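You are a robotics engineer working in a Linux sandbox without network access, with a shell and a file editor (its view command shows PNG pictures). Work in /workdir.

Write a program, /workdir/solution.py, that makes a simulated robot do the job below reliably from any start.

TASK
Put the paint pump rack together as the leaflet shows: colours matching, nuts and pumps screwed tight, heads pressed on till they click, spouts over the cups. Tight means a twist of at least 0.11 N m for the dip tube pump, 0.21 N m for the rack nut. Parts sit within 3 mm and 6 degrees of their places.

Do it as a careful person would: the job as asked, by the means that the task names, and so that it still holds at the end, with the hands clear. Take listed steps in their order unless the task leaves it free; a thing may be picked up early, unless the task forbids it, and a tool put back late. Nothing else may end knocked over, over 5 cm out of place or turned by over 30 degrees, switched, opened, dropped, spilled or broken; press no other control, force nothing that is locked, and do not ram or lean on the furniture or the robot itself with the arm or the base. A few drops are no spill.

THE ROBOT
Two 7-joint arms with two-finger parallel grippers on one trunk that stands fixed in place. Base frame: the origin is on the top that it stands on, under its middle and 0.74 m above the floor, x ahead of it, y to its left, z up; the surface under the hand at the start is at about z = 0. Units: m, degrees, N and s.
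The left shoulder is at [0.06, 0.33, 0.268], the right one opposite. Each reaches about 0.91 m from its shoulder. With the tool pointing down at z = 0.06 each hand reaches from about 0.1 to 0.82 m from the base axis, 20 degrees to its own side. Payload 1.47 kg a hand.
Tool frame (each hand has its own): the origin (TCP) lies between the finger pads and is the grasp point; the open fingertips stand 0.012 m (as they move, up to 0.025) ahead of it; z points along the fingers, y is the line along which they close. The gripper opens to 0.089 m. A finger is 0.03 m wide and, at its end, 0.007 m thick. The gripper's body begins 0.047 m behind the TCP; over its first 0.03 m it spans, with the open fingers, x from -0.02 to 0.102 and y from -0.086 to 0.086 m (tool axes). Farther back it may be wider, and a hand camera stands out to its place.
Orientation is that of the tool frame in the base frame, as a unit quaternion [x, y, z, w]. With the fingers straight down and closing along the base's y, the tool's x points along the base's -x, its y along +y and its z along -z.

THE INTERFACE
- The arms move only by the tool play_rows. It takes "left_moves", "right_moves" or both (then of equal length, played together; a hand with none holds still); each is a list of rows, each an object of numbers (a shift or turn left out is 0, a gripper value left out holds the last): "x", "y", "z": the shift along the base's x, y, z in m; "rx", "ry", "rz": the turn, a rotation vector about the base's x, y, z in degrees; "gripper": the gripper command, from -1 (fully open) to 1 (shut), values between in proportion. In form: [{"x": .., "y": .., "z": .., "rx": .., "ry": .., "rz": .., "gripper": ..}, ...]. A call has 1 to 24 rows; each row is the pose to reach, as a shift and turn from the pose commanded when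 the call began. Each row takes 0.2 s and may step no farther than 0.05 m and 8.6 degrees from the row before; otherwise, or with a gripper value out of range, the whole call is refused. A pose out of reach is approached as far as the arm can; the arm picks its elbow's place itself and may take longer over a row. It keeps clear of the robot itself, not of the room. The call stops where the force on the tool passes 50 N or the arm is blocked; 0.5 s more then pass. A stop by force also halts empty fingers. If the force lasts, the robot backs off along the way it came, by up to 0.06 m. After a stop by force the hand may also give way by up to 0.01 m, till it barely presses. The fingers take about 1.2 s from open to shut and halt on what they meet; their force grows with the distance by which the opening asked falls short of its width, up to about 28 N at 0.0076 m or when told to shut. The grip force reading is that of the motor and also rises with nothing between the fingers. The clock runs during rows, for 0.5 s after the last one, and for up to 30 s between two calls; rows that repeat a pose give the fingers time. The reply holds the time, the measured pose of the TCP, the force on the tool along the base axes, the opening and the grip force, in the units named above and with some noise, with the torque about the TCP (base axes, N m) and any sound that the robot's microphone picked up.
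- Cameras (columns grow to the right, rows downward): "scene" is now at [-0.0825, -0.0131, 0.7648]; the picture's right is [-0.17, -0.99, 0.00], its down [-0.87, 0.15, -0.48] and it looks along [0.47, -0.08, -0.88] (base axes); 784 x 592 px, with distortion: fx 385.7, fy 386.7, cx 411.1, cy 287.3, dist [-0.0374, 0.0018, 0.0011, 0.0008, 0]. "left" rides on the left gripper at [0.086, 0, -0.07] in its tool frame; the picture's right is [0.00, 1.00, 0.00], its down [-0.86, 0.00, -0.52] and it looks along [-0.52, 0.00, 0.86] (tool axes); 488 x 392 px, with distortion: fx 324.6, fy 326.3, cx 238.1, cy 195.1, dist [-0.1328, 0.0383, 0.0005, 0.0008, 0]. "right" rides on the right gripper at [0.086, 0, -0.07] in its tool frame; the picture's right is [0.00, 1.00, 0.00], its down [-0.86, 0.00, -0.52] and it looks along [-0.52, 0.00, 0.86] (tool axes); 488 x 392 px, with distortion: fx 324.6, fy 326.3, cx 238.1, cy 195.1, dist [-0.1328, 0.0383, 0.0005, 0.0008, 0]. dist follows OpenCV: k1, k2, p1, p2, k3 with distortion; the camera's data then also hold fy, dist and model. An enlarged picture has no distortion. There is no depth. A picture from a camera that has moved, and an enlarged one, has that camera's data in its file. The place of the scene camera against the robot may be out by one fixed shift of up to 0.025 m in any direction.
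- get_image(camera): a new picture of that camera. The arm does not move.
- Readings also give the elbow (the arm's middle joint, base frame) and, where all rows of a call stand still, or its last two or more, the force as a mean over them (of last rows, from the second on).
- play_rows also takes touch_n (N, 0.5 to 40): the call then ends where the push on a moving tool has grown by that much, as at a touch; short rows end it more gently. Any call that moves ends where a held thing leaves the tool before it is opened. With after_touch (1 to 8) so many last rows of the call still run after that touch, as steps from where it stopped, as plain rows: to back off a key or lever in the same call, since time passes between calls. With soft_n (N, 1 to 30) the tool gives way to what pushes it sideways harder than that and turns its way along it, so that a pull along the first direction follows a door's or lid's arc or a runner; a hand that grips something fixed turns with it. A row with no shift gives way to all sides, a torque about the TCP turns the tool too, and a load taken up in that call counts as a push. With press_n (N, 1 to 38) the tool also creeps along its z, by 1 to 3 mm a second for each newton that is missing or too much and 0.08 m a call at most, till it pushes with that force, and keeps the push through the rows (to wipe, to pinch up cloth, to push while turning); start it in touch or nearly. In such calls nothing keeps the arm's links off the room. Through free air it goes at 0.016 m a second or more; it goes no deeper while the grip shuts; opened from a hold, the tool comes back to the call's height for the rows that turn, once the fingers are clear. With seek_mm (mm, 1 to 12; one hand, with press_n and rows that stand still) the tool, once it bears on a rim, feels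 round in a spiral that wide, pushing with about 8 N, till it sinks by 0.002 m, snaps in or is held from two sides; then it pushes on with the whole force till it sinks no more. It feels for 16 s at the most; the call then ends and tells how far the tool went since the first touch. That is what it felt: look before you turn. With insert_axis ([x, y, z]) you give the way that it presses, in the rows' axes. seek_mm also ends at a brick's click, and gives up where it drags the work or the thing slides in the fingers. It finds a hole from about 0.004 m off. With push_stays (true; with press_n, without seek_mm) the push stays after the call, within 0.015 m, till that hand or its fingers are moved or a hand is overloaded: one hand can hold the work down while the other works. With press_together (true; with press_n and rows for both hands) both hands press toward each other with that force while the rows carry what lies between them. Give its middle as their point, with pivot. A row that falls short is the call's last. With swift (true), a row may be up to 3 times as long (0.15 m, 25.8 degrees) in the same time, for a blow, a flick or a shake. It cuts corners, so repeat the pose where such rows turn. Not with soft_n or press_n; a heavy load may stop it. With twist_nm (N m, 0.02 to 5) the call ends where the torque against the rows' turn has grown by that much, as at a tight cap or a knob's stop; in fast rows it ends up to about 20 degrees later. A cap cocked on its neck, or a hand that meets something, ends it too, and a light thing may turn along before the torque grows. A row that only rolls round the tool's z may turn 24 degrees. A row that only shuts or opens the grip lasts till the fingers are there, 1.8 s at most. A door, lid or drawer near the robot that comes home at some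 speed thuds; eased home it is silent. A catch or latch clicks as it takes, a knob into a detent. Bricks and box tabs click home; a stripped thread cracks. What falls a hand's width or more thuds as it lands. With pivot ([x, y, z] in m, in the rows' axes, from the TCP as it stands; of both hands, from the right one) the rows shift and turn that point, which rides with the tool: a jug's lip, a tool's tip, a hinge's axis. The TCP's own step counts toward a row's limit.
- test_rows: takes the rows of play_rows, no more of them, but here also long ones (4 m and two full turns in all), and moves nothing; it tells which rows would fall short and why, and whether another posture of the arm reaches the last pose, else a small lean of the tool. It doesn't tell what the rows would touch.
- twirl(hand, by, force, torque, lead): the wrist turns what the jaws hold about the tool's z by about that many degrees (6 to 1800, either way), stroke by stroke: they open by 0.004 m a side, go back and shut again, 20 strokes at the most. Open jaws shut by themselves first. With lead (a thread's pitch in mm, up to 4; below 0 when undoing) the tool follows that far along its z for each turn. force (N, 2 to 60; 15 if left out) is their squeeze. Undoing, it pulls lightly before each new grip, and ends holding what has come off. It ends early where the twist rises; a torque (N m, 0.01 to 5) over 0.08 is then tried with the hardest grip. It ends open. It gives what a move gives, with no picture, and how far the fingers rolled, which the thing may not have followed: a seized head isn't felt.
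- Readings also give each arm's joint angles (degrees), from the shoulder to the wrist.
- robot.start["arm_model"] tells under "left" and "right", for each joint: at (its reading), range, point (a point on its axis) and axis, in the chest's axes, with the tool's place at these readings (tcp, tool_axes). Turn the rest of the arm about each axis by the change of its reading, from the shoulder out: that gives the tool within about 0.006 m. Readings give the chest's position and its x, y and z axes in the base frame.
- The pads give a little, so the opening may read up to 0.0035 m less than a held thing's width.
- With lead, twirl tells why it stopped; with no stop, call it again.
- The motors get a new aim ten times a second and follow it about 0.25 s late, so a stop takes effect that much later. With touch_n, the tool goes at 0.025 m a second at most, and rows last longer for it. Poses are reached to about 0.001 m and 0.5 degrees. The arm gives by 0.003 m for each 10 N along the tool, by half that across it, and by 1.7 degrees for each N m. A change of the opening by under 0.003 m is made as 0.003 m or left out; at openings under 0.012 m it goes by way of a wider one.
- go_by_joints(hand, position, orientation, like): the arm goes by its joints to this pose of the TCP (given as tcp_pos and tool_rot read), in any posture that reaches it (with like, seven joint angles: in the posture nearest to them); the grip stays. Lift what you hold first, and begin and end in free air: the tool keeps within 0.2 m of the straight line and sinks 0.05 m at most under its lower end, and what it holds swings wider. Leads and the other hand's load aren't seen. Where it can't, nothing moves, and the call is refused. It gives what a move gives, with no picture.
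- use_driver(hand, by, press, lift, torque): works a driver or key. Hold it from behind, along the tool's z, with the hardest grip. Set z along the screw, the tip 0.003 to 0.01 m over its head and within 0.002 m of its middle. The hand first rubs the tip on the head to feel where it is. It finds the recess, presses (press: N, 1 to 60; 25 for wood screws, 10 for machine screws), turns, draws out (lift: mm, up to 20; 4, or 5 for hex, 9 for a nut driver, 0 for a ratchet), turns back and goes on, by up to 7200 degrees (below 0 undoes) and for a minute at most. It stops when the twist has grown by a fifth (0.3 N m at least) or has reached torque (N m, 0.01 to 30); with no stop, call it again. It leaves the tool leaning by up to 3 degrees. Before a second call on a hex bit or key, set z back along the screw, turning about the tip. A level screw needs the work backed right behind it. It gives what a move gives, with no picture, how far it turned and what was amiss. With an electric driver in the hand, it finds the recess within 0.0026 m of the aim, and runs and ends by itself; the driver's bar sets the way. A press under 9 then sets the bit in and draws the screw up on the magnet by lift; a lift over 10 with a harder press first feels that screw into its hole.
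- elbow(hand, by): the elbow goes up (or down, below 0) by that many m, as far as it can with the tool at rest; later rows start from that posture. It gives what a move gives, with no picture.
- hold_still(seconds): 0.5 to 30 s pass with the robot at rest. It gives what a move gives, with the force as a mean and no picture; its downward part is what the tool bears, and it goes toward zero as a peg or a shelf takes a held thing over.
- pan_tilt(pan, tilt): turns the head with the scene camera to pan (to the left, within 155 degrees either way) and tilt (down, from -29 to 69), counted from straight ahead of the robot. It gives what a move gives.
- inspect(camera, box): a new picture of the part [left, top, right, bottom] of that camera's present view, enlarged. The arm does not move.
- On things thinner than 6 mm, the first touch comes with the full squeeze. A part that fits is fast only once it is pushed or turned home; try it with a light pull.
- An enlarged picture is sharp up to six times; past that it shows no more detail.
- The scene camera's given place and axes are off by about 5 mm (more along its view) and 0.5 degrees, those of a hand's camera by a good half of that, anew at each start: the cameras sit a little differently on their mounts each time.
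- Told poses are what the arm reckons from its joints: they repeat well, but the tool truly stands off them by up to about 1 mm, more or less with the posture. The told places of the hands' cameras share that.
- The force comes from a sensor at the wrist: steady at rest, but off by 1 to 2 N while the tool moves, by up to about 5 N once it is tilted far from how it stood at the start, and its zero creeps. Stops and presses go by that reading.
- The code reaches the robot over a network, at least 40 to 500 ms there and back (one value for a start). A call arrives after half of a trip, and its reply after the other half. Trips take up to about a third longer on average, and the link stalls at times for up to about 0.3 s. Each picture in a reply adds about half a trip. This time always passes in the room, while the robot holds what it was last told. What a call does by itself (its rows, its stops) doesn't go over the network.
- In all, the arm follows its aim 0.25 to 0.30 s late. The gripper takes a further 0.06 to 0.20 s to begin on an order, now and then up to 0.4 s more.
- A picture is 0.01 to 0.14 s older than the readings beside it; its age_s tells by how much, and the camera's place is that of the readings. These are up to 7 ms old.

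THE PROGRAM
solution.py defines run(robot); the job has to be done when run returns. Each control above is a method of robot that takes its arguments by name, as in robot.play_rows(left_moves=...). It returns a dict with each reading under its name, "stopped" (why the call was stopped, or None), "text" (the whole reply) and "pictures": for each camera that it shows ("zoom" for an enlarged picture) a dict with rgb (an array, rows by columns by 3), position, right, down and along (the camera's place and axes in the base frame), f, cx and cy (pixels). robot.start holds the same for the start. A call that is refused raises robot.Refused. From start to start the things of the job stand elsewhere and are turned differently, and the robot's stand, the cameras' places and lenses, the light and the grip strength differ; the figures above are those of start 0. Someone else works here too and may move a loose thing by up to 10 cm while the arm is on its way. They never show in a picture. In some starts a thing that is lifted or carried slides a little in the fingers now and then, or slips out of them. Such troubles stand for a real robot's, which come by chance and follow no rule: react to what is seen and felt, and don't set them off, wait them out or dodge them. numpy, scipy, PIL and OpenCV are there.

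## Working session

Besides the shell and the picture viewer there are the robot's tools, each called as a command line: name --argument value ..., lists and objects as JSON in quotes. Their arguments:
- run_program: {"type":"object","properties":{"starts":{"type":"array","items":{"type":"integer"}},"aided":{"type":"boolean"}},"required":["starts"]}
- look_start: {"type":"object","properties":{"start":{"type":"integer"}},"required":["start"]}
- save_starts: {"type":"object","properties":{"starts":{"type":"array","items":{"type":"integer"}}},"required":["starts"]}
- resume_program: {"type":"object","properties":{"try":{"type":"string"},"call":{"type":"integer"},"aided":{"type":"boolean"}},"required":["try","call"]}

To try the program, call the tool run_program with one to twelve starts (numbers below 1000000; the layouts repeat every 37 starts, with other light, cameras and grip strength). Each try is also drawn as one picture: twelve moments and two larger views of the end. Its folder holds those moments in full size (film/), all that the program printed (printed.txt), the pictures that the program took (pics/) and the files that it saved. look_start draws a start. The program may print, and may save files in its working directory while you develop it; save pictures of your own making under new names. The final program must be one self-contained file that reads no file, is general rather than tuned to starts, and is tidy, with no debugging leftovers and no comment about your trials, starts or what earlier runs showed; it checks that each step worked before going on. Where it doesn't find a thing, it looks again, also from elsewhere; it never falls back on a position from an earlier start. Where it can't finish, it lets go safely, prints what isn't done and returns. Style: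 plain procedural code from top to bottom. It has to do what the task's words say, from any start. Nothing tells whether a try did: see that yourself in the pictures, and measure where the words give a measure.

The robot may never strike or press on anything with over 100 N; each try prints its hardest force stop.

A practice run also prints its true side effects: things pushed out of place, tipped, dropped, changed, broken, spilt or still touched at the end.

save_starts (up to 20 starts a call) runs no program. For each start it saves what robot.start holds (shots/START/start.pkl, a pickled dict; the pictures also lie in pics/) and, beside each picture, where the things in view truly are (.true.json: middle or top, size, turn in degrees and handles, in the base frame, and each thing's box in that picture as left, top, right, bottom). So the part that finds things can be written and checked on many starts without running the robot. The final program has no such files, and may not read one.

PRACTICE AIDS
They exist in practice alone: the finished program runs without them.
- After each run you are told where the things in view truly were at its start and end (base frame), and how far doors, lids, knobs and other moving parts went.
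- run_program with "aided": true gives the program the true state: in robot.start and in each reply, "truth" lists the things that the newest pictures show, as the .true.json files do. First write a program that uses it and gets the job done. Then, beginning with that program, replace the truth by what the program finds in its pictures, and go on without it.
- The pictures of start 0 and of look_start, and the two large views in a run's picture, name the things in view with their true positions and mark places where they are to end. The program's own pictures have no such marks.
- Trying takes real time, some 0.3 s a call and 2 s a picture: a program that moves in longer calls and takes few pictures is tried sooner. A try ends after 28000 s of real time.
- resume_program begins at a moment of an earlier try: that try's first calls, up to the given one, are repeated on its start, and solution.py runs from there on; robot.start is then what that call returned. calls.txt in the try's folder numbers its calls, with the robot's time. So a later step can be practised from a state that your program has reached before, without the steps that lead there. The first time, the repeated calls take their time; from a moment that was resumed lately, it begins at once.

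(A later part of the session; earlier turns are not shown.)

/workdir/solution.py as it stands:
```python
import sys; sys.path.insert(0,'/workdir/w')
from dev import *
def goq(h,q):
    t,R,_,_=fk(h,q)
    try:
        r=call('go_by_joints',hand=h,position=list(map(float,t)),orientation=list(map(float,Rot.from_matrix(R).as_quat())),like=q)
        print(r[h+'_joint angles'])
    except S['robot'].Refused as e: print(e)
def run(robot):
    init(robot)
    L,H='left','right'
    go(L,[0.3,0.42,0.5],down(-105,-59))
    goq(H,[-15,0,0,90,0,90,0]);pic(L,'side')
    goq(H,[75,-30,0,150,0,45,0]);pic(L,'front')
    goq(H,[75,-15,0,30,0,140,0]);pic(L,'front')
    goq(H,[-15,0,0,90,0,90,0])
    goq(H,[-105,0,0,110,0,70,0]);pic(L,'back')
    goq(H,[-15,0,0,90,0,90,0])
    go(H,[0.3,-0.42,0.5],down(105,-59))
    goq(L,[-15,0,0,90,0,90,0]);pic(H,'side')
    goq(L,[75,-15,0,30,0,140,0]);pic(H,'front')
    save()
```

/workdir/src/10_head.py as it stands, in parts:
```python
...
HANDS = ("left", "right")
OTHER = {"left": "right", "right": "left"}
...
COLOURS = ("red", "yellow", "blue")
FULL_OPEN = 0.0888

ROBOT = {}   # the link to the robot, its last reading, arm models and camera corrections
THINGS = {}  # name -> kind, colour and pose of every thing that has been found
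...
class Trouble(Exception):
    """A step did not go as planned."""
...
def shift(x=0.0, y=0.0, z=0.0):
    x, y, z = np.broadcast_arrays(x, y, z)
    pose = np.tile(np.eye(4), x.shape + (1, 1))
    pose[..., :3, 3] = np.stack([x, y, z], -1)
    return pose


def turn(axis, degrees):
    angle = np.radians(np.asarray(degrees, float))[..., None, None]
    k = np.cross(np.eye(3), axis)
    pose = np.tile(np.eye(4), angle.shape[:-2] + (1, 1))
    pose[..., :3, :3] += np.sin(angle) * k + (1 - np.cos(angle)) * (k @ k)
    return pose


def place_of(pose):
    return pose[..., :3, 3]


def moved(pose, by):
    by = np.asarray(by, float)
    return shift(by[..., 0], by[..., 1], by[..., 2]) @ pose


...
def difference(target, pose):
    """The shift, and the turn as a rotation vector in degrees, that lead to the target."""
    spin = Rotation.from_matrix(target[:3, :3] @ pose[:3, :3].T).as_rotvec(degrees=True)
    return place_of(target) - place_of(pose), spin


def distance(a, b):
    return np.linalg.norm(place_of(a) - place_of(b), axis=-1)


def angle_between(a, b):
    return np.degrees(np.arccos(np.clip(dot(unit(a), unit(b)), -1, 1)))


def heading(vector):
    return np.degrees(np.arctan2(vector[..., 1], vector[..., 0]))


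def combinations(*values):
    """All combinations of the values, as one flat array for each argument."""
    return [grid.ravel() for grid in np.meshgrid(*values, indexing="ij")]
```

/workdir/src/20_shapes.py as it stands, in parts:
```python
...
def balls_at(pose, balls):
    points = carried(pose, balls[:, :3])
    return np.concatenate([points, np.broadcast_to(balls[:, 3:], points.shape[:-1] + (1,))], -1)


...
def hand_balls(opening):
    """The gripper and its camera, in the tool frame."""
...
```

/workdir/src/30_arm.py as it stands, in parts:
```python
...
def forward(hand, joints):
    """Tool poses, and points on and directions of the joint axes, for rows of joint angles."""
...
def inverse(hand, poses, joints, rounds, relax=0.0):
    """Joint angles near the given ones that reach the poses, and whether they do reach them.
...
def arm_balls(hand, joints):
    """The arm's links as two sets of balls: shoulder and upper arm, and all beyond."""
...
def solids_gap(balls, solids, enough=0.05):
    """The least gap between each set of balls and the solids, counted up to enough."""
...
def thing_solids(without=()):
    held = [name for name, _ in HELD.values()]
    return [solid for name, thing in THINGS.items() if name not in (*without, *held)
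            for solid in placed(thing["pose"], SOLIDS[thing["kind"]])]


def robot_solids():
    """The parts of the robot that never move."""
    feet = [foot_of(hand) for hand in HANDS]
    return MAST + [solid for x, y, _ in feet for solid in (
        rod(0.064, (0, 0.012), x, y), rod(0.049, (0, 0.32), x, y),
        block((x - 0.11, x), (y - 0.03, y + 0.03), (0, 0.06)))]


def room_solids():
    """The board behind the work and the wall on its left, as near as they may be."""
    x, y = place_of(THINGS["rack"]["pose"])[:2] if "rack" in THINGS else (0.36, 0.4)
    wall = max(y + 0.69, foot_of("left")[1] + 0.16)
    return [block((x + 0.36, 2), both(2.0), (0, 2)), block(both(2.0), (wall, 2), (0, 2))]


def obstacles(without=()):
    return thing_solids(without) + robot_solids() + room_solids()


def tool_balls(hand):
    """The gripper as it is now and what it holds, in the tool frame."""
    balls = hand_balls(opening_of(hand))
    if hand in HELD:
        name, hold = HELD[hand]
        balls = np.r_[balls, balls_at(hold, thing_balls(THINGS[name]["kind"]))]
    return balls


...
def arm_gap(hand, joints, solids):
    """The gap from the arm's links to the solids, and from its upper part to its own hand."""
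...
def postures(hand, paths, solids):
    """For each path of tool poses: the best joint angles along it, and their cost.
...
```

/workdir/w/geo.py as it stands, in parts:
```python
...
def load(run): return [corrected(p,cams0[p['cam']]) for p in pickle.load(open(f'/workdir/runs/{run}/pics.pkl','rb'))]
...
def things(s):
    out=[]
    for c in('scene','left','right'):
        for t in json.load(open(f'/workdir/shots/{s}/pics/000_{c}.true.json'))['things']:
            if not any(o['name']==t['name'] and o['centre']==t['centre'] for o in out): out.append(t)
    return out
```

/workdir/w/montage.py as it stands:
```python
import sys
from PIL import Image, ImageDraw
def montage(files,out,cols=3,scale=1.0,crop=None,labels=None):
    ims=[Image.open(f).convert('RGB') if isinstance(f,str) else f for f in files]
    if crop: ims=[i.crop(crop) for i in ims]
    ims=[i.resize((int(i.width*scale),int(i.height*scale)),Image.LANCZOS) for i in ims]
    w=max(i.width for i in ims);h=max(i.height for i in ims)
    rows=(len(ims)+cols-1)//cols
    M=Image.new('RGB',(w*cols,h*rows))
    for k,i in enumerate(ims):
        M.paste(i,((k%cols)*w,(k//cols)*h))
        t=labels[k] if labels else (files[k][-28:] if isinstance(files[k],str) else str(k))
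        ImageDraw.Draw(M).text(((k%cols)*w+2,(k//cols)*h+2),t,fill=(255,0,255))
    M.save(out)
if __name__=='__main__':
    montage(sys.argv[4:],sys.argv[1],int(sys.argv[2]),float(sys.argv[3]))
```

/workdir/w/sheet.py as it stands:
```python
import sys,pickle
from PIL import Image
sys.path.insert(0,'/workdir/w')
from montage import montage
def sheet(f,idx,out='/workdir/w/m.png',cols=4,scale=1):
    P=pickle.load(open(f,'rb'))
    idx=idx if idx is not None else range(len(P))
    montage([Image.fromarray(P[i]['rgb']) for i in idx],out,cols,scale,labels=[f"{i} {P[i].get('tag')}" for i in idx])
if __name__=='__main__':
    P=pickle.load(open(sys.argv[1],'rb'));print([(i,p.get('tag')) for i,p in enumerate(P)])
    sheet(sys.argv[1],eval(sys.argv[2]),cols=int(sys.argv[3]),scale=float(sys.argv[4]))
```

View /workdir/start0/pics/000_scene.png

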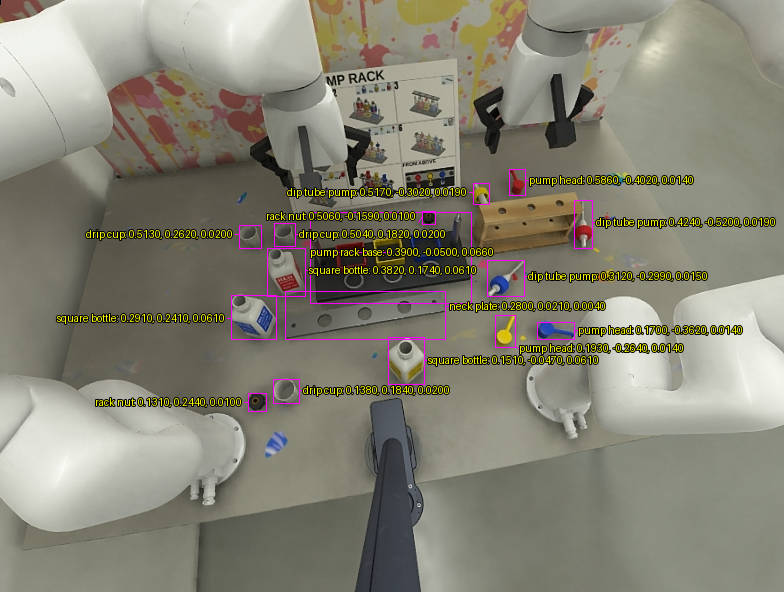

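```bash
cd /workdir; for r in runs/*; do echo $r; python3 - <<E
import pickle,os
f='$r/pics.pkl'
if os.path.exists(f):
    P=pickle.load(open(f,'rb'));print([(i,p.get('cam'),p.get('tag')) for i,p in enumerate(P) if not p['tag'].endswith('_full')])
E
done; cat shots/0/pics/000_scene.true.json | head -c 2500; cat runs/007_start0/calls.txt | tail -30 | cut -c1-200
```

```text
runs/003_start0
runs/004_start0
runs/005_start0
[(0, 'left', 'rack'), (1, 'left', 'rack'), (2, 'left', 'rack'), (3, 'left', 'rack'), (4, 'left', 'rack'), (5, 'left', 'rack'), (6, 'left', 'rack'), (7, 'left', 'rack'), (8, 'left', 'rack'), (10, 'left', 'stud'), (12, 'left', 'pocket'), (14, 'left', 'ring'), (15, 'left', 'plate'), (16, 'left', 'plate'), (17, 'left', 'plate'), (18, 'left', 'plate'), (19, 'right', 'stand'), (20, 'right', 'stand'), (21, 'right', 'stand'), (22, 'right', 'stand'), (23, 'right', 'mast'), (24, 'right', 'mast')]
runs/006_start0
[(0, 'right', 'grip0.0888'), (1, 'right', 'grip0.06'), (2, 'right', 'grip0.04'), (3, 'right', 'grip0.02'), (4, 'right', 'side'), (5, 'right', 'bottle'), (7, 'right', 'neck'), (8, 'right', 'bottle'), (10, 'right', 'foot'), (12, 'right', 'neck'), (13, 'left', 'held'), (14, 'left', 'above'), (15, 'left', 'above'), (16, 'left', 'above'), (17, 'left', 'plate held'), (18, 'left', 'plate above'), (20, 'scene', 'plate'), (22, 'scene', 'plate')]
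runs/007_start0
[(0, 'left', 'plate held'), (1, 'left', 'plate above'), (3, 'scene', 'plate'), (5, 'scene', 'plate'), (7, 'right', 'plate side'), (8, 'right', 'nut'), (9, 'right', 'nut'), (10, 'right', 'nut held'), (12, 'left', 'nut'), (14, 'left', 'nut'), (15, 'right', 'nut above')]
runs/008_start0
[(0, 'right', 'nut'), (1, 'right', 'nut held'), (3, 'left', 'nut'), (5, 'left', 'nut'), (6, 'right', 'nut above'), (7, 'right', 'nut'), (8, 'right', 'nut held'), (9, 'right', 'nut above'), (10, 'right', 'pump')]
runs/009_start12
[(0, 'left', 'side'), (1, 'left', 'front'), (2, 'left', 'front'), (3, 'left', 'back'), (4, 'right', 'side'), (5, 'right', 'front')]
{"time_s": 0.0, "things": [{"name": "pump rack base", "centre": [0.39, -0.05, 0.066], "size": [0.34, 0.132, 0.131], "yaw": -90.0, "tilt": 0, "foot_top_z": [0.0, 0.131], "box": [310, 212, 471, 303]}, {"name": "square bottle", "centre": [0.382, 0.174, 0.061], "size": [0.052, 0.052, 0.122], "yaw": -170.0, "tilt": 0, "foot_top_z": [0.0, 0.122], "box": [267, 248, 305, 296]}, {"name": "drip cup", "centre": [0.138, 0.184, 0.02], "size": [0.04, 0.039, 0.04], "yaw": 9.0, "tilt": 0, "foot_top_z": [0.0, 0.04], "box": [273, 379, 299, 403]}, {"name": "square bottle", "centre": [0.151, -0.047, 0.061], "size": [0.052, 0.052, 0.122], "yaw": -59.0, "tilt": 0, "foot_top_z": [0.0, 0.122], "box": [388, 337, 424, 384]}, {"name": "drip cup", "centre": [0.504, 0.182, 0.02], "size": [0.04, 0.039, 0.04], "yaw": 179.0, "tilt": 0, "foot_top_z": [0.0, 0.04], "box": [274, 223, 295, 246]}, {"name": "square bottle", "centre": [0.291, 0.241, 0.061], "size": [0.052, 0.052, 0.122], "yaw": 158.0, "tilt": 0, "foot_top_z": [0.0, 0.122], "box": [231, 295, 276, 339]}, {"name": "drip cup", "centre": [0.513, 0.262, 0.02], "size": [0.04, 0.039, 0.04], "yaw": -99.0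, "tilt": 0, "foot_top_z": [0.0, 0.04], "box": [239, 225, 261, 248]}, {"name": "neck plate", "centre": [0.28, 0.021, 0.004], "size": [0.336, 0.047, 0.008], "yaw": -89.0, "tilt": 0, "foot_top_z": [0.0, 0.008], "box": [285, 291, 445, 339]}, {"name": "dip tube pump", "centre": [0.424, -0.52, 0.019], "size": [0.038, 0.038, 0.14], "yaw": -20.0, "tilt": 90, "foot_top_z": [0.0, 0.038], "box": [574, 200, 592, 248]}, {"name": "pump head", "centre": [0.586, -0.402, 0.014], "size": [0.03, 0.076, 0.027], "yaw": 90.0, "tilt": 0, "foot_top_z": [0.0, 0.027], "box": [509, 169, 525, 195]}, {"name": "dip tube pump", "centre": [0.517, -0.302, 0.019], "size": [0.038, 0.038, 0.14], "yaw": -168.0, "tilt": 90, "foot_top_z": [0.0, 0.038], "box": [473, 183, 489, 204]}, {"name": "pump head", "centre": [0.193, -0.264, 0.014], "size": [0.03, 0.076, 0.027], "yaw": 53.0, "tilt": 0, "foot_top_z": [0.0, 0.027], "box": [495, 315, 515, 347]}, {"name": "dip tube pump", "centre": [0.312, -0.299, 0.015], "size": [0.038, 0.038, 0.14], "yaw": -53.0, "tilt": 80, "foot_top_z": [-0.016, 0.046], "box": [487, 260, 524, 296]}, {"name": "pump head", "centre": [0.17, -0.362, 0.014], "size": [0.03, 0.076, 0.027], "yaw": -21.0, "tilt": 0, "foot_top_z": [0.0, 0.027], "box": [537, 322, 574, 339]}, {"name": "rack nut", "centre": [0.131, 0.244, 0.01], "size": [0.031, 0.031, 0.02], "yaw": 9294 176.1 s play_rows
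95 177.1 s play_rows
96 177.4 s get_image
97 178.7 s play_rows
98 179.7 s play_rows
99 181.1 s play_rows
100 183.3 s play_rows
101 183.6 s get_image
102 186.6 s go_by_joints
103 189.2 s go_by_joints
104 189.5 s get_image
105 189.9 s inspect
106 193.5 s go_by_joints
107 193.8 s get_image
108 194.2 s inspect
109 197.2 s go_by_joints
110 202.5 s go_by_joints
111 203.9 s play_rows
112 205.0 s play_rows
113 205.4 s get_image
114 207.7 s play_rows
115 225.0 s play_rows
116 225.3 s get_image
117 289.9 s twirl
118 290.2 s get_image
119 350.8 s twirl
120 351.1 s get_image
121 387.6 s twirl
122 387.9 s get_image
123 389.7 s play_rows
```

```bash
cd /workdir; cat > w/build.py <<'E'
import glob,sys
parts=[open(f).read().strip('\n') for f in sorted(glob.glob('/workdir/src/*.py'))]
text='\n\n\n'.join(parts)+'\n'
open('/workdir/w/sol.py','w').write(text)
for f in sys.argv[1:]: text+='\n\n'+open(f).read()
open('/workdir/solution.py','w').write(text)
print(len(text.split('\n')),'lines')
E
python3 w/build.py; cat > w/t1.py <<'E'
import sys,pickle,time; sys.path.insert(0,'/workdir/w')
from sol import *
np.set_printoptions(precision=3,suppress=True,linewidth=150)
s=pickle.load(open('/workdir/shots/0/start.pkl','rb'))
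ROBOT['arms']=s['arm_model'];ROBOT['chest']=shift(z=.268)
print(s['arm_model']['left']['range'])
for h in HANDS:
  for q in ([0,0,0,90,0,90,0],[90,-10,0,140,0,60,0],[-90,-10,0,140,0,60,0],[90,-20,0,125,0,0,0],[90,-25,0,120,0,-30,0]):
    q=np.array(q,float);t,P,Ax=forward(h,q);u,l=arm_balls(h,q)
    print(h,q,'tcp',place_of(t),'z',t[:3,2],'bulge',u[2,:3],'elbow',P[3],'wrist',P[4])
for k in range(37):
    s=pickle.load(open(f'/workdir/shots/{k}/start.pkl','rb'));print(k,s['left_tcp_pos'],s['right_tcp_pos'],s['chest position'],end=' | ') if k<6 else 0
print(len(hand_balls(.05)))
E
python3 w/t1.py
```

```text
392 lines
[[-175.0, 175.0], [-116.0, 118.0], [-175.0, 175.0], [-3.0, 181.0], [-175.0, 175.0], [-95.0, 178.0], [-175.0, 175.0]]
left [ 0.  0.  0. 90.  0. 90.  0.] tcp [0.531 0.33  0.392] z [ 0. -0. -1.] bulge [0.06  0.25  0.268] elbow [0.113 0.33  0.561] wrist [0.455 0.33  0.638]
left [ 90. -10.   0. 140.   0.  60.   0.] tcp [ 0.06  -0.015  0.149] z [-0.     0.174 -0.985] bulge [-0.02   0.33   0.268] elbow [0.06  0.329 0.566] wrist [0.06  0.017 0.405]
left [-90. -10.   0. 140.   0.  60.   0.] tcp [0.06  0.675 0.149] z [ 0.    -0.174 -0.985] bulge [0.14  0.33  0.268] elbow [0.06  0.331 0.566] wrist [0.06  0.643 0.405]
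left [ 90. -20.   0. 125.   0.   0.   0.] tcp [ 0.06  -0.228  0.557] z [-0.    -0.966 -0.259] bulge [-0.02   0.33   0.268] elbow [0.06  0.381 0.561] wrist [0.06  0.03  0.547]
left [ 90. -25.   0. 120.   0. -30.   0.] tcp [ 0.06  -0.133  0.776] z [-0.    -0.906  0.423] bulge [-0.02   0.33   0.268] elbow [0.06  0.406 0.556] wrist [0.06  0.058 0.603]
right [ 0.  0.  0. 90.  0. 90.  0.] tcp [ 0.531 -0.33   0.392] z [ 0.  0. -1.] bulge [ 0.06  -0.25   0.268] elbow [ 0.113 -0.33   0.561] wrist [ 0.455 -0.33   0.639]
right [ 90. -10.   0. 140.   0.  60.   0.] tcp [0.06  0.015 0.149] z [ 0.    -0.174 -0.985] bulge [-0.02  -0.33   0.268] elbow [ 0.06  -0.329  0.566] wrist [ 0.06  -0.017  0.405]
right [-90. -10.   0. 140.   0.  60.   0.] tcp [ 0.06  -0.675  0.149] z [-0.     0.174 -0.985] bulge [ 0.14  -0.33   0.268] elbow [ 0.06  -0.331  0.566] wrist [ 0.06  -0.643  0.405]
right [ 90. -20.   0. 125.   0.   0.   0.] tcp [0.06  0.228 0.557] z [-0.     0.966 -0.259] bulge [-0.02  -0.33   0.268] elbow [ 0.06  -0.381  0.561] wrist [ 0.06  -0.03   0.548]
right [ 90. -25.   0. 120.   0. -30.   0.] tcp [0.06  0.133 0.776] z [-0.     0.906  0.423] bulge [-0.02  -0.33   0.268] elbow [ 0.06  -0.406  0.556] wrist [ 0.06  -0.058  0.603]
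0 [0.3885, 0.0493, 0.3] [0.3766, -0.2686, 0.3426] [-0.0001, -0.0002, 0.268] | 1 [0.4557, 0.0801, 0.2481] [0.4205, -0.2755, 0.3226] [0.0, -0.0, 0.268] | 2 [0.4334, 0.4809, 0.2947] [0.4617, -0.021, 0.3367] [0.0, -0.0001, 0.268] | 3 [0.361, 0.2898, 0.3346] [0.381, -0.0911, 0.3409] [-0.0, -0.0001, 0.2681] | 4 [0.3622, 0.2881, 0.3235] [0.3889, -0.0465, 0.2871] [-0.0, 0.0, 0.2682] | 5 [0.421, 0.1923, 0.2708] [0.3581, -0.158, 0.3485] [-0.0, 0.0001, 0.2679] | 283
```

```bash
cd /workdir; python3 - <<'E'
import re
s=open('src/30_arm.py').read()
old=s[s.index('def obstacles('):s.index('def tool_balls(')]
new='''def arm_solids(hand, joints):
    """An arm and its gripper, as something to keep away from."""
    gripper = np.array([(0, 0, -0.03, 0.09), (0, 0, -0.12, 0.07), (0.08, 0, -0.08, 0.04)])
    balls = np.concatenate([*arm_balls(hand, joints), balls_at(forward(hand, joints)[0], gripper)])
    return [rod(r + 0.005, (z - r, z + r), x, y) for x, y, z, r in balls]


def obstacles(hand, without=()):
    """What a hand has to keep away from while the other one is parked."""
    return thing_solids(without) + robot_solids() + room_solids() + arm_solids(OTHER[hand], PARKED)


'''
s=s.replace(old,new)
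open('src/30_arm.py','w').write(s)
s=open('src/10_head.py').read()
s=s.replace('FULL_OPEN = 0.0888\n','FULL_OPEN = 0.0888\nPARKED = np.array([90.0, -12, 0, 28, 0, 0, 0])\n')
open('src/10_head.py','w').write(s)
E
cat > src/40_motion.py <<'E'
# ---------------------------------------------------------------- moving

def command(name, **arguments):
    reply = getattr(ROBOT["link"], name)(**arguments)
    if "left_tcp_pos" in reply:
        ROBOT["reading"] = reply
    return reply


def tool_of(hand):
    pose = shift(*ROBOT["reading"][hand + "_tcp_pos"])
    pose[:3, :3] = Rotation.from_quat(ROBOT["reading"][hand + "_tool_rot"]).as_matrix()
    return pose


def joints_of(hand):
    return np.array(ROBOT["reading"][hand + "_joint angles"])


def opening_of(hand):
    return ROBOT["reading"][hand + "_width"]


def play(hand, rows, **options):
    return command("play_rows", **{hand + "_moves": rows}, **options)


def set_opening(hand, opening):
    play(hand, [{"gripper": float(np.clip(1 - 2 * opening / FULL_OPEN, -1, 1))}])


def slide(hand, target, step=0.03, **options):
    """Moves the tool along a straight line, and tells whether something stopped it."""
    by, spin = difference(target, tool_of(hand))
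    count = int(np.clip(np.ceil(max(np.linalg.norm(by) / step, np.linalg.norm(spin) / 6)), 1, 24))
    rows = [dict(zip(("x", "y", "z", "rx", "ry", "rz"), (np.r_[by, spin] * i / count).tolist()))
            for i in range(1, count + 1)]
    return bool(play(hand, rows, **options)["stopped"])


def settle(hand, target, step=0.03):
    """Moves the tool through free air till it stands exactly at the target."""
    for _ in range(3):
        by, spin = difference(target, tool_of(hand))
        if np.linalg.norm(by) < 0.0003 and np.linalg.norm(spin) < 0.2:
            return
        slide(hand, target, step)
    if distance(target, tool_of(hand)) > 0.002:
        raise Trouble(f"the {hand} hand falls short of its aim")


def rise(hand, height, step=0.03):
    slide(hand, moved(tool_of(hand), height * Z), step)


def way_cost(hand, start, end, solids):
    """What it costs to go straight from one posture to another; tight ways cost much."""
    joints = np.linspace(start, end, int(np.abs(end - start).max() / 3) + 4)
    tools = forward(hand, joints)[0]
    gaps = np.minimum(arm_gap(hand, joints, solids),
                      solids_gap(balls_at(tools, tool_balls(hand)), solids + TABLE))
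    if gaps.min() < min(0.012, gaps[0] - 0.002, gaps[-1] - 0.002):
        return np.inf
    travelled = distance(tools[1:], tools[:-1]).sum()
    tightness = np.mean(np.maximum(1 - gaps / 0.05, 0) ** 2)
    return 0.25 + np.abs(end - start).max() / 200 + travelled * (0.5 + 60 * tightness)


def find_way(hand, goal):
    """The postures by way of which the arm gets to the goal posture."""
    solids = (thing_solids() + robot_solids() + room_solids()
              + arm_solids(OTHER[hand], joints_of(OTHER[hand])))
    ends = np.array([joints_of(hand), goal])
    twice = np.r_[ends, ends]
    higher = moved(forward(hand, twice)[0], np.outer([0.1, 0.1, 0.2, 0.2], Z))
    higher, reached = inverse(hand, higher, twice, 12)
    aloft = [(azimuth, -25, 0, bend, 0, 60, spin) for bend in (60, 105)
             for azimuth, spin in (ends[0, ::6], ends[1, ::6], (20, ends[:, 6].mean()))]
    stops = np.concatenate([ends, higher[reached], aloft])
    costs, ways, done = np.r_[0, np.full(len(stops) - 1, np.inf)], {0: []}, []
    while 1 not in done:
        i = min(set(range(len(stops))) - set(done), key=costs.__getitem__)
        if np.isinf(costs[i]):
            raise Trouble(f"the {hand} arm finds no free way")
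        done.append(i)
        for j in set(range(len(stops))) - set(done):
            if costs[i] + 0.25 * (1 + (j != 1)) < min(costs[j] + 0.25 * (j != 1), costs[1]):
                cost = costs[i] + way_cost(hand, stops[i], stops[j], solids)
                if cost < costs[j]:
                    costs[j], ways[j] = cost, ways[i] + [stops[j]]
    return ways[1]


def hop(hand, goal, splits=3):
    """Goes by the joints, in parts where the tool would stray far from a straight line."""
    joints = np.linspace(joints_of(hand), goal, 9)
    tools = forward(hand, joints)[0]
    places = place_of(tools)
    stray = np.linalg.norm(places - np.linspace(places[0], places[-1], 9), axis=1).max()
    if not splits or (stray < 0.15 and places[:, 2].min() > places[::8, 2].min() - 0.03):
        try:
            reply = command("go_by_joints", hand=hand, position=places[-1].tolist(),
                            orientation=Rotation.from_matrix(tools[-1, :3, :3]).as_quat().tolist(),
                            like=goal.tolist())
        except ROBOT["link"].Refused as refusal:
            if not splits:
                raise Trouble(f"the {hand} arm cannot go there: {refusal}") from None
        else:
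            if reply["stopped"]:
                raise Trouble(f"the {hand} arm was stopped: {reply['stopped']}")
            return
    hop(hand, joints[4], splits - 1)
    hop(hand, goal, splits - 1)


def travel(hand, goal):
    for joints in find_way(hand, goal):
        hop(hand, joints)


def park(hand):
    """Stands the arm upright over its foot, out of the way of the other one."""
    if np.abs(joints_of(hand) - PARKED)[[1, 3, 5]].max() > 15:
        travel(hand, PARKED)


def bring(hand, joints):
    park(OTHER[hand])
    travel(hand, joints)
E
cat > src/50_camera.py <<'E'
# ---------------------------------------------------------------- cameras
# A view holds a picture with its camera's data; camera poses have x right, y down and z along.

def project(view, points):
    """The pixels at which the points show."""
    local = (points - place_of(view["pose"])) @ view["pose"][:3, :3]
    x, y = np.moveaxis(local[..., :2] / np.maximum(local[..., 2:], 1e-3), -1, 0)
    k1, k2, p1, p2, k3 = view["dist"]
    r2 = np.minimum(x * x + y * y, 2.5)
    scale = 1 + r2 * (k1 + r2 * (k2 + r2 * k3))
    return np.stack([view["cx"] + view["f"] * (x * scale + 2 * p1 * x * y + p2 * (r2 + 2 * x * x)),
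                     view["cy"] + view["fy"] * (y * scale + 2 * p2 * x * y + p1 * (r2 + 2 * y * y))],
                    -1)


def camera_pose(picture):
    pose = shift(*picture["position"])
    axes = np.transpose([picture[key] for key in ("right", "down", "along")])
    pose[:3, :3] = Rotation.from_matrix(axes).as_matrix()
    return pose


def as_view(camera, picture):
    tools = {hand: tool_of(hand) for hand in HANDS}
    robot = [part for hand in HANDS for part in (
        balls_at(tools[hand], hand_balls(opening_of(hand))), *arm_balls(hand, joints_of(hand)))]
    told = camera_pose(picture)
    return {"camera": camera, "rgb": picture["rgb"], "told": told, "tools": tools,
            "pose": told @ ROBOT["mounts"][camera], "robot": np.concatenate(robot),
            "f": picture["f"], "fy": picture.get("fy", picture["f"]), "cx": picture["cx"],
            "cy": picture["cy"], "dist": picture.get("dist", np.zeros(5))}


def picture(camera):
    return as_view(camera, command("get_image", camera=camera)["pictures"][camera])


def enlargement(camera, box):
    return as_view(camera, command("inspect", camera=camera, box=box)["pictures"]["zoom"])


def present_lens(camera):
    """The camera's data as it stands now, without a picture."""
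    lens = dict(ROBOT["lenses"][camera])
    if camera in HANDS:
        lens["pose"] = tool_of(camera) @ lens["pose"]
    lens["pose"] = lens["pose"] @ ROBOT["mounts"][camera]
    return lens


def close_up(camera, point, width):
    """An enlarged picture of about that width round the point."""
    lens = present_lens(camera)
    size = np.array(lens["rgb"].shape[1::-1])
    share = width * lens["f"] / np.linalg.norm(point - place_of(lens["pose"])) / size[0]
    if share > 0.8:
        return picture(camera)
    half = size * max(share, 1 / 6) / 2
    middle = np.clip(project(lens, point), half, size - half)
    return enlargement(camera, np.r_[middle - half, middle + half].astype(int).tolist())


def blocked(points, eye, solids):
    """Whether the sight of each point from the eye (or from an eye each) is cut by a solid."""
    cut = np.zeros(np.broadcast_shapes(points.shape, eye.shape)[:-1], bool)
    for at, half, rounding in solids:
        start, ray = (points - place_of(at)) @ at[:3, :3], (eye - points) @ at[:3, :3]
        half = half - (0.12 * rounding, 0.12 * rounding, 0)
        ray = np.where(np.abs(ray) < 1e-9, 1e-9, ray)
        ends = np.sort([(-half - start) / ray, (half - start) / ray], 0)
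        near, far = ends[0].max(-1), ends[1].min(-1)
        cut |= (near < far) & (near > 0) & (near < 1)
    return cut


def aim_camera(point, direction, reach, hands=HANDS, without=()):
    """Brings a hand's camera to look at the point from about that direction, and tells whose."""
    tilt, azimuth, roll, scale = combinations((0, 12, 25), range(0, 360, 60), range(0, 360, 30),
                                              (1, 1.3))
    keep = (tilt > 0) | (azimuth == 0)
    tilt, azimuth, roll, scale = tilt[keep], azimuth[keep], roll[keep], scale[keep]
    cameras = (shift(*point) @ turn(Z, heading(direction)) @ turn(Y, angle_between(direction, Z))
               @ turn(Z, azimuth) @ turn(Y, tilt) @ turn(Z, roll - azimuth)
               @ shift(z=reach * scale) @ turn(Y, 180))
    hidden = blocked(point, place_of(cameras), thing_solids(without) + robot_solids())
    best = (np.inf,)
    for hand in hands:
        solids = obstacles(hand)
        tools = cameras @ np.linalg.inv(ROBOT["lenses"][hand]["pose"])
        costs = tilt / 12 + (scale - 1) * 3 + 6 * hidden + np.maximum(tools[:, 2, 2] + 0.6, 0) * 3
        costs[solids_gap(balls_at(tools, tool_balls(hand)), solids + TABLE) < 0.02] = np.inf
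        for chosen in np.array_split(np.argsort(costs), 13):
            if costs[chosen[0]] > best[0] - 1:
                break
            joints, strain = postures(hand, tools[chosen, None], solids)
            total = costs[chosen] + strain + np.abs(joints[:, 0] - joints_of(hand)).max(1) / 150
            best = min(best, (total.min(), hand, joints[total.argmin(), 0]), key=lambda b: b[0])
    if np.isinf(best[0]):
        raise Trouble("no camera can be brought to look there")
    bring(*best[1:])
    return best[1]


def wake(robot):
    """Takes in what the robot tells about itself at the start."""
    start = robot.start
    chest = shift(*start["chest position"])
    chest[:3, :3] = Rotation.from_matrix(np.transpose(start["chest axes"])).as_matrix()
    ROBOT.update(link=robot, reading=start, arms=start["arm_model"], chest=chest, lenses={},
                 mounts={camera: np.eye(4) for camera in (*HANDS, "scene")})
    for camera in ROBOT["mounts"]:
        lens = ROBOT["lenses"][camera] = as_view(camera, start["pictures"][camera])
        if camera in HANDS:
            lens["pose"] = np.linalg.inv(tool_of(camera)) @ lens["pose"]
E
cat > w/aid.py <<'E'
# ---- development overlay
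import pickle, time, sys, json
np.set_printoptions(precision=4, suppress=True, linewidth=160)
KINDS = {"pump rack base": "rack", "square bottle": "bottle", "drip cup": "cup", "neck plate": "plate", "dip tube pump": "pump",
         "pump head": "head", "rack nut": "nut", "drying stand": "stand", "leaflet": "leaflet"}
KEPT = []
T0 = time.time()
def keep(view, tag=''):
    v = {k: x for k, x in view.items() if not k.startswith('_')}; v['tag'] = tag; KEPT.append(v); return view
def save(name='pics.pkl'): pickle.dump(KEPT, open(name, 'wb'))
def extra(r):
    skip=('time','left_tcp','left_tool','left_force','left_torque','left_width','left_gripper','left_joint','left_elbow','left_mean','chest','head pan','left joints allow','truth')
    skip=skip+tuple(s.replace('left','right') for s in skip)
    return ' | '.join(l for l in r['text'].split('\n') if not l.startswith(skip)).replace('; the commanded pose now lies on the row\'s line, as far along as the tool got','')
def show(tag, h):
    r = ROBOT['reading']
    print(tag,'t',r['time'],'p',r[h+'_tcp_pos'],'F',r[h+'_force'],'T',r[h+'_torque'],'w',r[h+'_width'],'g',r[h+'_gripper_force'],'|',extra(r))
def truth_pose(t):
    k = KINDS[t['name']]; c = np.array(t['centre'])
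    return k, c, t['yaw'], t['tilt']
E
python3 w/build.py; python3 - <<'E'
import sys; sys.path.insert(0,'/workdir/w')
from geo import *
for s in (0,3,21,33):
    print(s)
    for t in things(s):
        if t['name'] in('pump rack base','dip tube pump','pump head','drying stand','leaflet'): print('  ',{k:v for k,v in t.items() if k not in('box',)})
E
```

```text
648 lines
0
   {'name': 'pump rack base', 'centre': [0.39, -0.05, 0.066], 'size': [0.34, 0.132, 0.131], 'yaw': -90.0, 'tilt': 0, 'foot_top_z': [0.0, 0.131]}
   {'name': 'dip tube pump', 'centre': [0.424, -0.52, 0.019], 'size': [0.038, 0.038, 0.14], 'yaw': -20.0, 'tilt': 90, 'foot_top_z': [0.0, 0.038]}
   {'name': 'pump head', 'centre': [0.586, -0.402, 0.014], 'size': [0.03, 0.076, 0.027], 'yaw': 90.0, 'tilt': 0, 'foot_top_z': [0.0, 0.027]}
   {'name': 'dip tube pump', 'centre': [0.517, -0.302, 0.019], 'size': [0.038, 0.038, 0.14], 'yaw': -168.0, 'tilt': 90, 'foot_top_z': [0.0, 0.038]}
   {'name': 'pump head', 'centre': [0.193, -0.264, 0.014], 'size': [0.03, 0.076, 0.027], 'yaw': 53.0, 'tilt': 0, 'foot_top_z': [0.0, 0.027]}
   {'name': 'dip tube pump', 'centre': [0.312, -0.299, 0.015], 'size': [0.038, 0.038, 0.14], 'yaw': -53.0, 'tilt': 80, 'foot_top_z': [-0.016, 0.046]}
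   {'name': 'pump head', 'centre': [0.17, -0.362, 0.014], 'size': [0.03, 0.076, 0.027], 'yaw': -21.0, 'tilt': 0, 'foot_top_z': [0.0, 0.027]}
3
   {'name': 'pump rack base', 'centre': [0.376, 0.071, 0.066], 'size': [0.34, 0.132, 0.131], 'yaw': -89.0, 'tilt': 0, 'foot_top_z': [0.0, 0.131]}
   {'name': 'dip tube pump', 'centre': [0.503, -0.484, 0.019], 'size': [0.038, 0.038, 0.14], 'yaw': 132.0, 'tilt': 90, 'foot_top_z': [-0.005, 0.044]}
   {'name': 'pump head', 'centre': [0.161, -0.067, 0.014], 'size': [0.03, 0.076, 0.027], 'yaw': 179.0, 'tilt': 0, 'foot_top_z': [0.0, 0.027]}
   {'name': 'dip tube pump', 'centre': [0.412, -0.306, 0.082], 'size': [0.038, 0.038, 0.14], 'yaw': 96.0, 'tilt': 12, 'foot_top_z': [0.008, 0.156]}
   {'name': 'pump head', 'centre': [0.087, 0.032, 0.014], 'size': [0.03, 0.076, 0.027], 'yaw': -13.0, 'tilt': 0, 'foot_top_z': [0.0, 0.027]}
   {'name': 'dip tube pump', 'centre': [0.357, -0.352, 0.019], 'size': [0.038, 0.038, 0.14], 'yaw': -16.0, 'tilt': 90, 'foot_top_z': [0.0, 0.038]}
   {'name': 'pump head', 'centre': [0.272, -0.293, 0.014], 'size': [0.03, 0.076, 0.027], 'yaw': 174.0, 'tilt': 0, 'foot_top_z': [0.0, 0.027]}
   {'name': 'leaflet', 'centre': [0.582, 0.073, 0.133], 'size': [0.42, 0.193, 0.265], 'yaw': -97.0, 'tilt': 0, 'foot_top_z': [0.0, 0.265]}
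21
   {'name': 'pump rack base', 'centre': [0.396, 0.256, 0.066], 'size': [0.34, 0.132, 0.131], 'yaw': 90.0, 'tilt': 0, 'foot_top_z': [0.0, 0.131]}
   {'name': 'dip tube pump', 'centre': [0.161, 0.032, 0.019], 'size': [0.038, 0.038, 0.14], 'yaw': 12.0, 'tilt': 90, 'foot_top_z': [0.0, 0.038]}
   {'name': 'pump head', 'centre': [0.218, -0.16, 0.014], 'size': [0.03, 0.076, 0.027], 'yaw': -87.0, 'tilt': 0, 'foot_top_z': [0.0, 0.027]}
   {'name': 'dip tube pump', 'centre': [0.216, -0.052, 0.015], 'size': [0.038, 0.038, 0.14], 'yaw': -142.0, 'tilt': 80, 'foot_top_z': [-0.016, 0.046]}
   {'name': 'pump head', 'centre': [0.352, -0.111, 0.014], 'size': [0.03, 0.076, 0.027], 'yaw': 152.0, 'tilt': 0, 'foot_top_z': [0.0, 0.027]}
   {'name': 'dip tube pump', 'centre': [0.559, -0.015, 0.019], 'size': [0.038, 0.038, 0.14], 'yaw': -169.0, 'tilt': 90, 'foot_top_z': [-0.005, 0.042]}
   {'name': 'pump head', 'centre': [0.434, -0.225, 0.014], 'size': [0.03, 0.076, 0.027], 'yaw': -81.0, 'tilt': 0, 'foot_top_z': [0.0, 0.027]}
33
   {'name': 'pump rack base', 'centre': [0.397, 0.053, 0.066], 'size': [0.34, 0.132, 0.131], 'yaw': -90.0, 'tilt': 0, 'foot_top_z': [0.0, 0.131]}
   {'name': 'dip tube pump', 'centre': [0.499, -0.35, 0.019], 'size': [0.038, 0.038, 0.14], 'yaw': 62.0, 'tilt': 90, 'foot_top_z': [0.0, 0.038]}
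   {'name': 'pump head', 'centre': [0.176, -0.259, 0.014], 'size': [0.03, 0.076, 0.027], 'yaw': 95.0, 'tilt': 0, 'foot_top_z': [0.0, 0.027]}
   {'name': 'dip tube pump', 'centre': [0.449, -0.221, 0.085], 'size': [0.038, 0.038, 0.14], 'yaw': 163.0, 'tilt': 0, 'foot_top_z': [0.015, 0.155]}
   {'name': 'pump head', 'centre': [0.309, -0.313, 0.014], 'size': [0.03, 0.076, 0.027], 'yaw': -123.0, 'tilt': 0, 'foot_top_z': [0.0, 0.027]}
   {'name': 'dip tube pump', 'centre': [0.282, 0.07, 0.016], 'size': [0.038, 0.038, 0.14], 'yaw': 82.0, 'tilt': 85, 'foot_top_z': [-0.013, 0.046]}
   {'name': 'pump head', 'centre': [0.087, -0.134, 0.014], 'size': [0.03, 0.076, 0.027], 'yaw': 160.0, 'tilt': 0, 'foot_top_z': [0.0, 0.027]}
```

```bash
cd /workdir; cat >> w/aid.py <<'E'
def known_things(s):
    out = []
    for c in ('scene', 'left', 'right'):
        for t in json.load(open(f'/workdir/shots/{s}/pics/000_{c}.true.json'))['things']:
            if not any(o['name'] == t['name'] and o['centre'] == t['centre'] for o in out): out.append(t)
    return out
def pose_from_truth(t):
    k = KINDS[t['name']]; c = np.array(t['centre']); yaw = t['yaw']; foot = t['foot_top_z'][0]
    if k == 'rack': return k, shift(c[0], c[1], 0) @ turn(Z, yaw + 90) @ shift(0.024)
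    if k in ('plate', 'stand'): return k, shift(c[0], c[1], foot) @ turn(Z, yaw + 90)
    if k == 'head': return k, shift(c[0], c[1], foot) @ turn(Z, yaw - 90) @ shift(-0.023)
    if k == 'leaflet': return k, shift(c[0], c[1], 0) @ turn(Z, yaw + 90) @ shift(-0.0965)
    if k == 'pump': return k, shift(*c) @ turn(Z, yaw) @ turn(Y, -t['tilt']) @ shift(z=0.07 - 0.048)
    return k, shift(c[0], c[1], foot) @ turn(Z, yaw)
def fill_things(ts):
    for i, t in enumerate(ts):
        k, p = pose_from_truth(t); THINGS[k if k in ('rack', 'plate', 'stand', 'leaflet') else f'{k}{i}'] = dict(kind=k, pose=p, colour=None)
E
cat > w/p1.py <<'E'
def run(robot):
    wake(robot)
    fill_things(known_things(0))
    THINGS['leaflet']=dict(kind='leaflet',pose=shift(0.51,-0.03,0),colour=None)
    for h in HANDS:
        t=time.time(); park(h); print(h,joints_of(h),ROBOT['reading']['time'],time.time()-t)
    keep(picture('scene'),'parked'); keep(picture('left'),'up')
    for t in command('get_image',camera='scene')['truth']:
        if t['name'] in ('drying stand','leaflet'): print(t); fill_things([t])
    rack=THINGS['rack']['pose']
    def look(tag,P,az,tilt,reach,width,hands=('right',)):
        d=(turn(Z,az)@turn(Y,tilt))[:3,2]; t=time.time()
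        try: h=aim_camera(np.array(P),d,reach,hands)
        except Trouble as e: print(tag,e); return
        keep(close_up(h,np.array(P),width),tag); print(tag,h,joints_of(h),round(time.time()-t,1))
    c=place_of(rack)+0.04*Z
    for az,tilt in((180,10),(180,45),(-90,40),(90,35),(130,45)): look('rack',c,az,tilt,0.3,1)
    for az,tilt in((180,0),(-110,40),(-110,70),(160,60),(-20,60)): look('pump',[0.424,-0.52,0.019],az,tilt,0.2,0.16)
    for az,tilt in((160,75),): look('pumpend',[0.385,-0.506,0.019],az,tilt,0.2,0.06)
    for az,tilt in((-20,70),): look('pumpend',[0.40,-0.511,0.019],az,tilt,0.22,0.06)
    for az,tilt in((180,0),(-20,45),(-20,72),(60,60)): look('head',[0.17,-0.362,0.014],az,tilt,0.2,0.1)
    for az,tilt in((0,0),(-90,45),(-90,72)): look('cup',[0.138,0.184,0.02],az,tilt,0.2,0.07)
    for az,tilt in((0,0),(-50,45),(-30,72)): look('nut',[0.131,0.244,0.01],az,tilt,0.2,0.05)
    c=place_of(THINGS['stand']['pose'])+0.05*Z if 'stand' in THINGS else np.array([0.45,-0.39,0.05])
    for az,tilt in((180,0),(180,45),(180,70),(-90,50),(-135,55)): look('stand',c,az,tilt,0.26,1)
    for az,tilt in((180,55),(-110,60)): look('leaflet',place_of(THINGS['leaflet']['pose'])+[0.08,0,0.13],az,tilt,0.42,1)
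    save()
E
python3 w/build.py w/aid.py w/p1.py
```

```text
716 lines
```

run_program --starts '[0]' --aided true

```text
start 0: the program ran to its end; ended at 131 s after 75 calls; force stops 0; side effects: none; picture: runs/010_start0/film.png
truly, at the start (base frame, m): pump rack base middle [0.39, -0.05, 0.066], turned -90.0 degrees; square bottle middle [0.382, 0.174, 0.061], turned -170.0 degrees; drip cup middle [0.138, 0.184, 0.02], turned 9.0 degrees; square bottle middle [0.151, -0.047, 0.061], turned -59.0 degrees; drip cup middle [0.504, 0.182, 0.02], turned 179.0 degrees; square bottle middle [0.291, 0.241, 0.061], turned 158.0 degrees; drip cup middle [0.513, 0.262, 0.02], turned -99.0 degrees; neck plate middle [0.28, 0.021, 0.004], turned -89.0 degrees; dip tube pump middle [0.424, -0.52, 0.019], turned -20.0 degrees; pump head middle [0.586, -0.402, 0.014], turned 90.0 degrees; dip tube pump middle [0.517, -0.302, 0.019], turned -168.0 degrees; pump head middle [0.193, -0.264, 0.014], turned 53.0 degrees; dip tube pump middle [0.312, -0.299, 0.015], turned -53.0 degrees; pump head middle [0.17, -0.362, 0.014], turned -21.0 degrees; rack nut middle [0.131, 0.244, 0.01], turned 92.0 degrees; rack nut middle [0.506, -0.159, 0.01], turned 161.0 degrees
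truly, at the end (base frame, m): pump rack base middle [0.39, -0.05, 0.066], turned -90.0 degrees; square bottle middle [0.382, 0.174, 0.061], turned -170.0 degrees; drip cup middle [0.138, 0.184, 0.02], turned 9.0 degrees; square bottle middle [0.151, -0.047, 0.061], turned -59.0 degrees; drip cup middle [0.504, 0.182, 0.02], turned 179.0 degrees; square bottle middle [0.291, 0.241, 0.061], turned 158.0 degrees; drip cup middle [0.513, 0.262, 0.02], turned -99.0 degrees; neck plate middle [0.28, 0.021, 0.004], turned -89.0 degrees; dip tube pump middle [0.363, -0.546, 0.016], turned -109.0 degrees; pump head middle [0.586, -0.402, 0.014], turned 90.0 degrees; dip tube pump middle [0.52, -0.311, 0.015], turned -137.0 degrees; pump head middle [0.193, -0.264, 0.014], turned 53.0 degrees; dip tube pump middle [0.324, -0.291, 0.015], turned 20.0 degrees; pump head middle [0.17, -0.362, 0.014], turned -21.0 degrees; rack nut middle [0.131, 0.244, 0.01], turned 92.0 degrees; rack nut middle [0.506, -0.159, 0.01], turned 161.0 degrees
left [ 87.5 -11.2   1.8  26.4   4.4   0.9  -3.4] 5.0 3.0647926330566406
right [ 88.5 -12.3   1.1  28.4   3.    0.   -2.6] 10.0 3.472621202468872
rack right [  25.7  -13.7   -2.   134.1   31.6   58.8 -115.1] 3.5
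rack right [  49.2  -37.6   -0.6  162.6   -5.3   32.4 -103.6] 2.0
rack right [ 24.7 -29.4   1.8 153.8   8.2  36.8  86.3] 4.3
rack right [ 61.4   7.1   1.1 115.  -35.5  65.2  41.7] 2.4
rack right [ 63.8 -10.1   5.2 141.1 -50.4  48.2  22.5] 2.2
pump right [ -5.8  -4.9  -4.4 146.4 -48.5  43.5 117.3] 3.2
pump right [-16.5   1.3 -19.1 135.   12.2  47.   65.8] 2.4
pump right [-52.5  20.1  -0.8 118.8  34.3  69.   36.2] 1.9
pump right [-35.9 -14.2  -1.3 158.2  44.9  28.5 147.6] 2.8
pump right [ -9.9  48.8  -2.2  74.8 -19.9 101.1  57.3] 2.9
pumpend right [ -69.7    2.7   -7.7  163.7  -99.8  -38.4 -111.4] 6.0
pumpend right [-24.4  43.9  -0.6  77.1  -2.6  97.7  -4.4] 5.7
head right [ -55.   -40.4   -5.1  171.8   12.8   75.9 -154.1] 4.1
head right [ -45.1    7.2    0.   144.    12.4   81.2 -110. ] 2.2
head right [-34.3   4.7   2.9 144.9   7.   76.4 -36.1] 2.6
head right [  -3.1  -21.9    1.1  160.7   -1.9   73.  -112.9] 2.3
cup right [  62.2   27.7    4.8  100.9   28.3   67.8 -128. ] 3.4
cup right [  49.5   36.3   -5.7  122.6 -100.2  -57.2  -36.8] 6.4
cup right [ 48.1  37.   -4.9 124.2 -97.9 -58.  -41.5] 1.3
nut right [ 60.6  13.8  22.2 138.3   7.9  -2.2 -17.3] 3.3
nut right [ 80.7  12.9   0.6 133.4  12.   11.4  96.1] 2.8
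nut right [ 64.4  25.2   4.  110.8  38.3  46.7  70.6] 2.4
stand right [  9.5   4.9  -0.1 116.  -24.   81.1 137.8] 3.5
stand right [-12.5 -37.7   2.2 160.1  -3.6  44.3 140.7] 1.9
stand right [-57.3 -12.4  -3.3 158.9  56.5  69.5 117.3] 2.2
stand right [-27.7  15.8   0.1 104.9  11.7  83.5  82.1] 2.8
stand right [-33.8  -6.9  -7.  137.   29.1  67.  101.6] 1.8
leaflet right [ 44.7 -48.9  -0.6 160.4  -9.6  23.6 -82.2] 4.3
leaflet right [ 11.1 -38.9  -7.3 155.8  45.3  25.4  33.2] 2.9
```

```bash
cd /workdir; python3 w/sheet.py runs/010_start0/pics.pkl "[0,1,7,8,9,10,11,12,13]" 3 1 >/dev/null; ls runs/010_start0/film
```

```text
00_0s.png
01_10s.png
02_16s.png
03_29s.png
04_42s.png
05_54s.png
06_68s.png
07_79s.png
08_91s.png
09_104s.png
10_118s.png
11_131s.png
```

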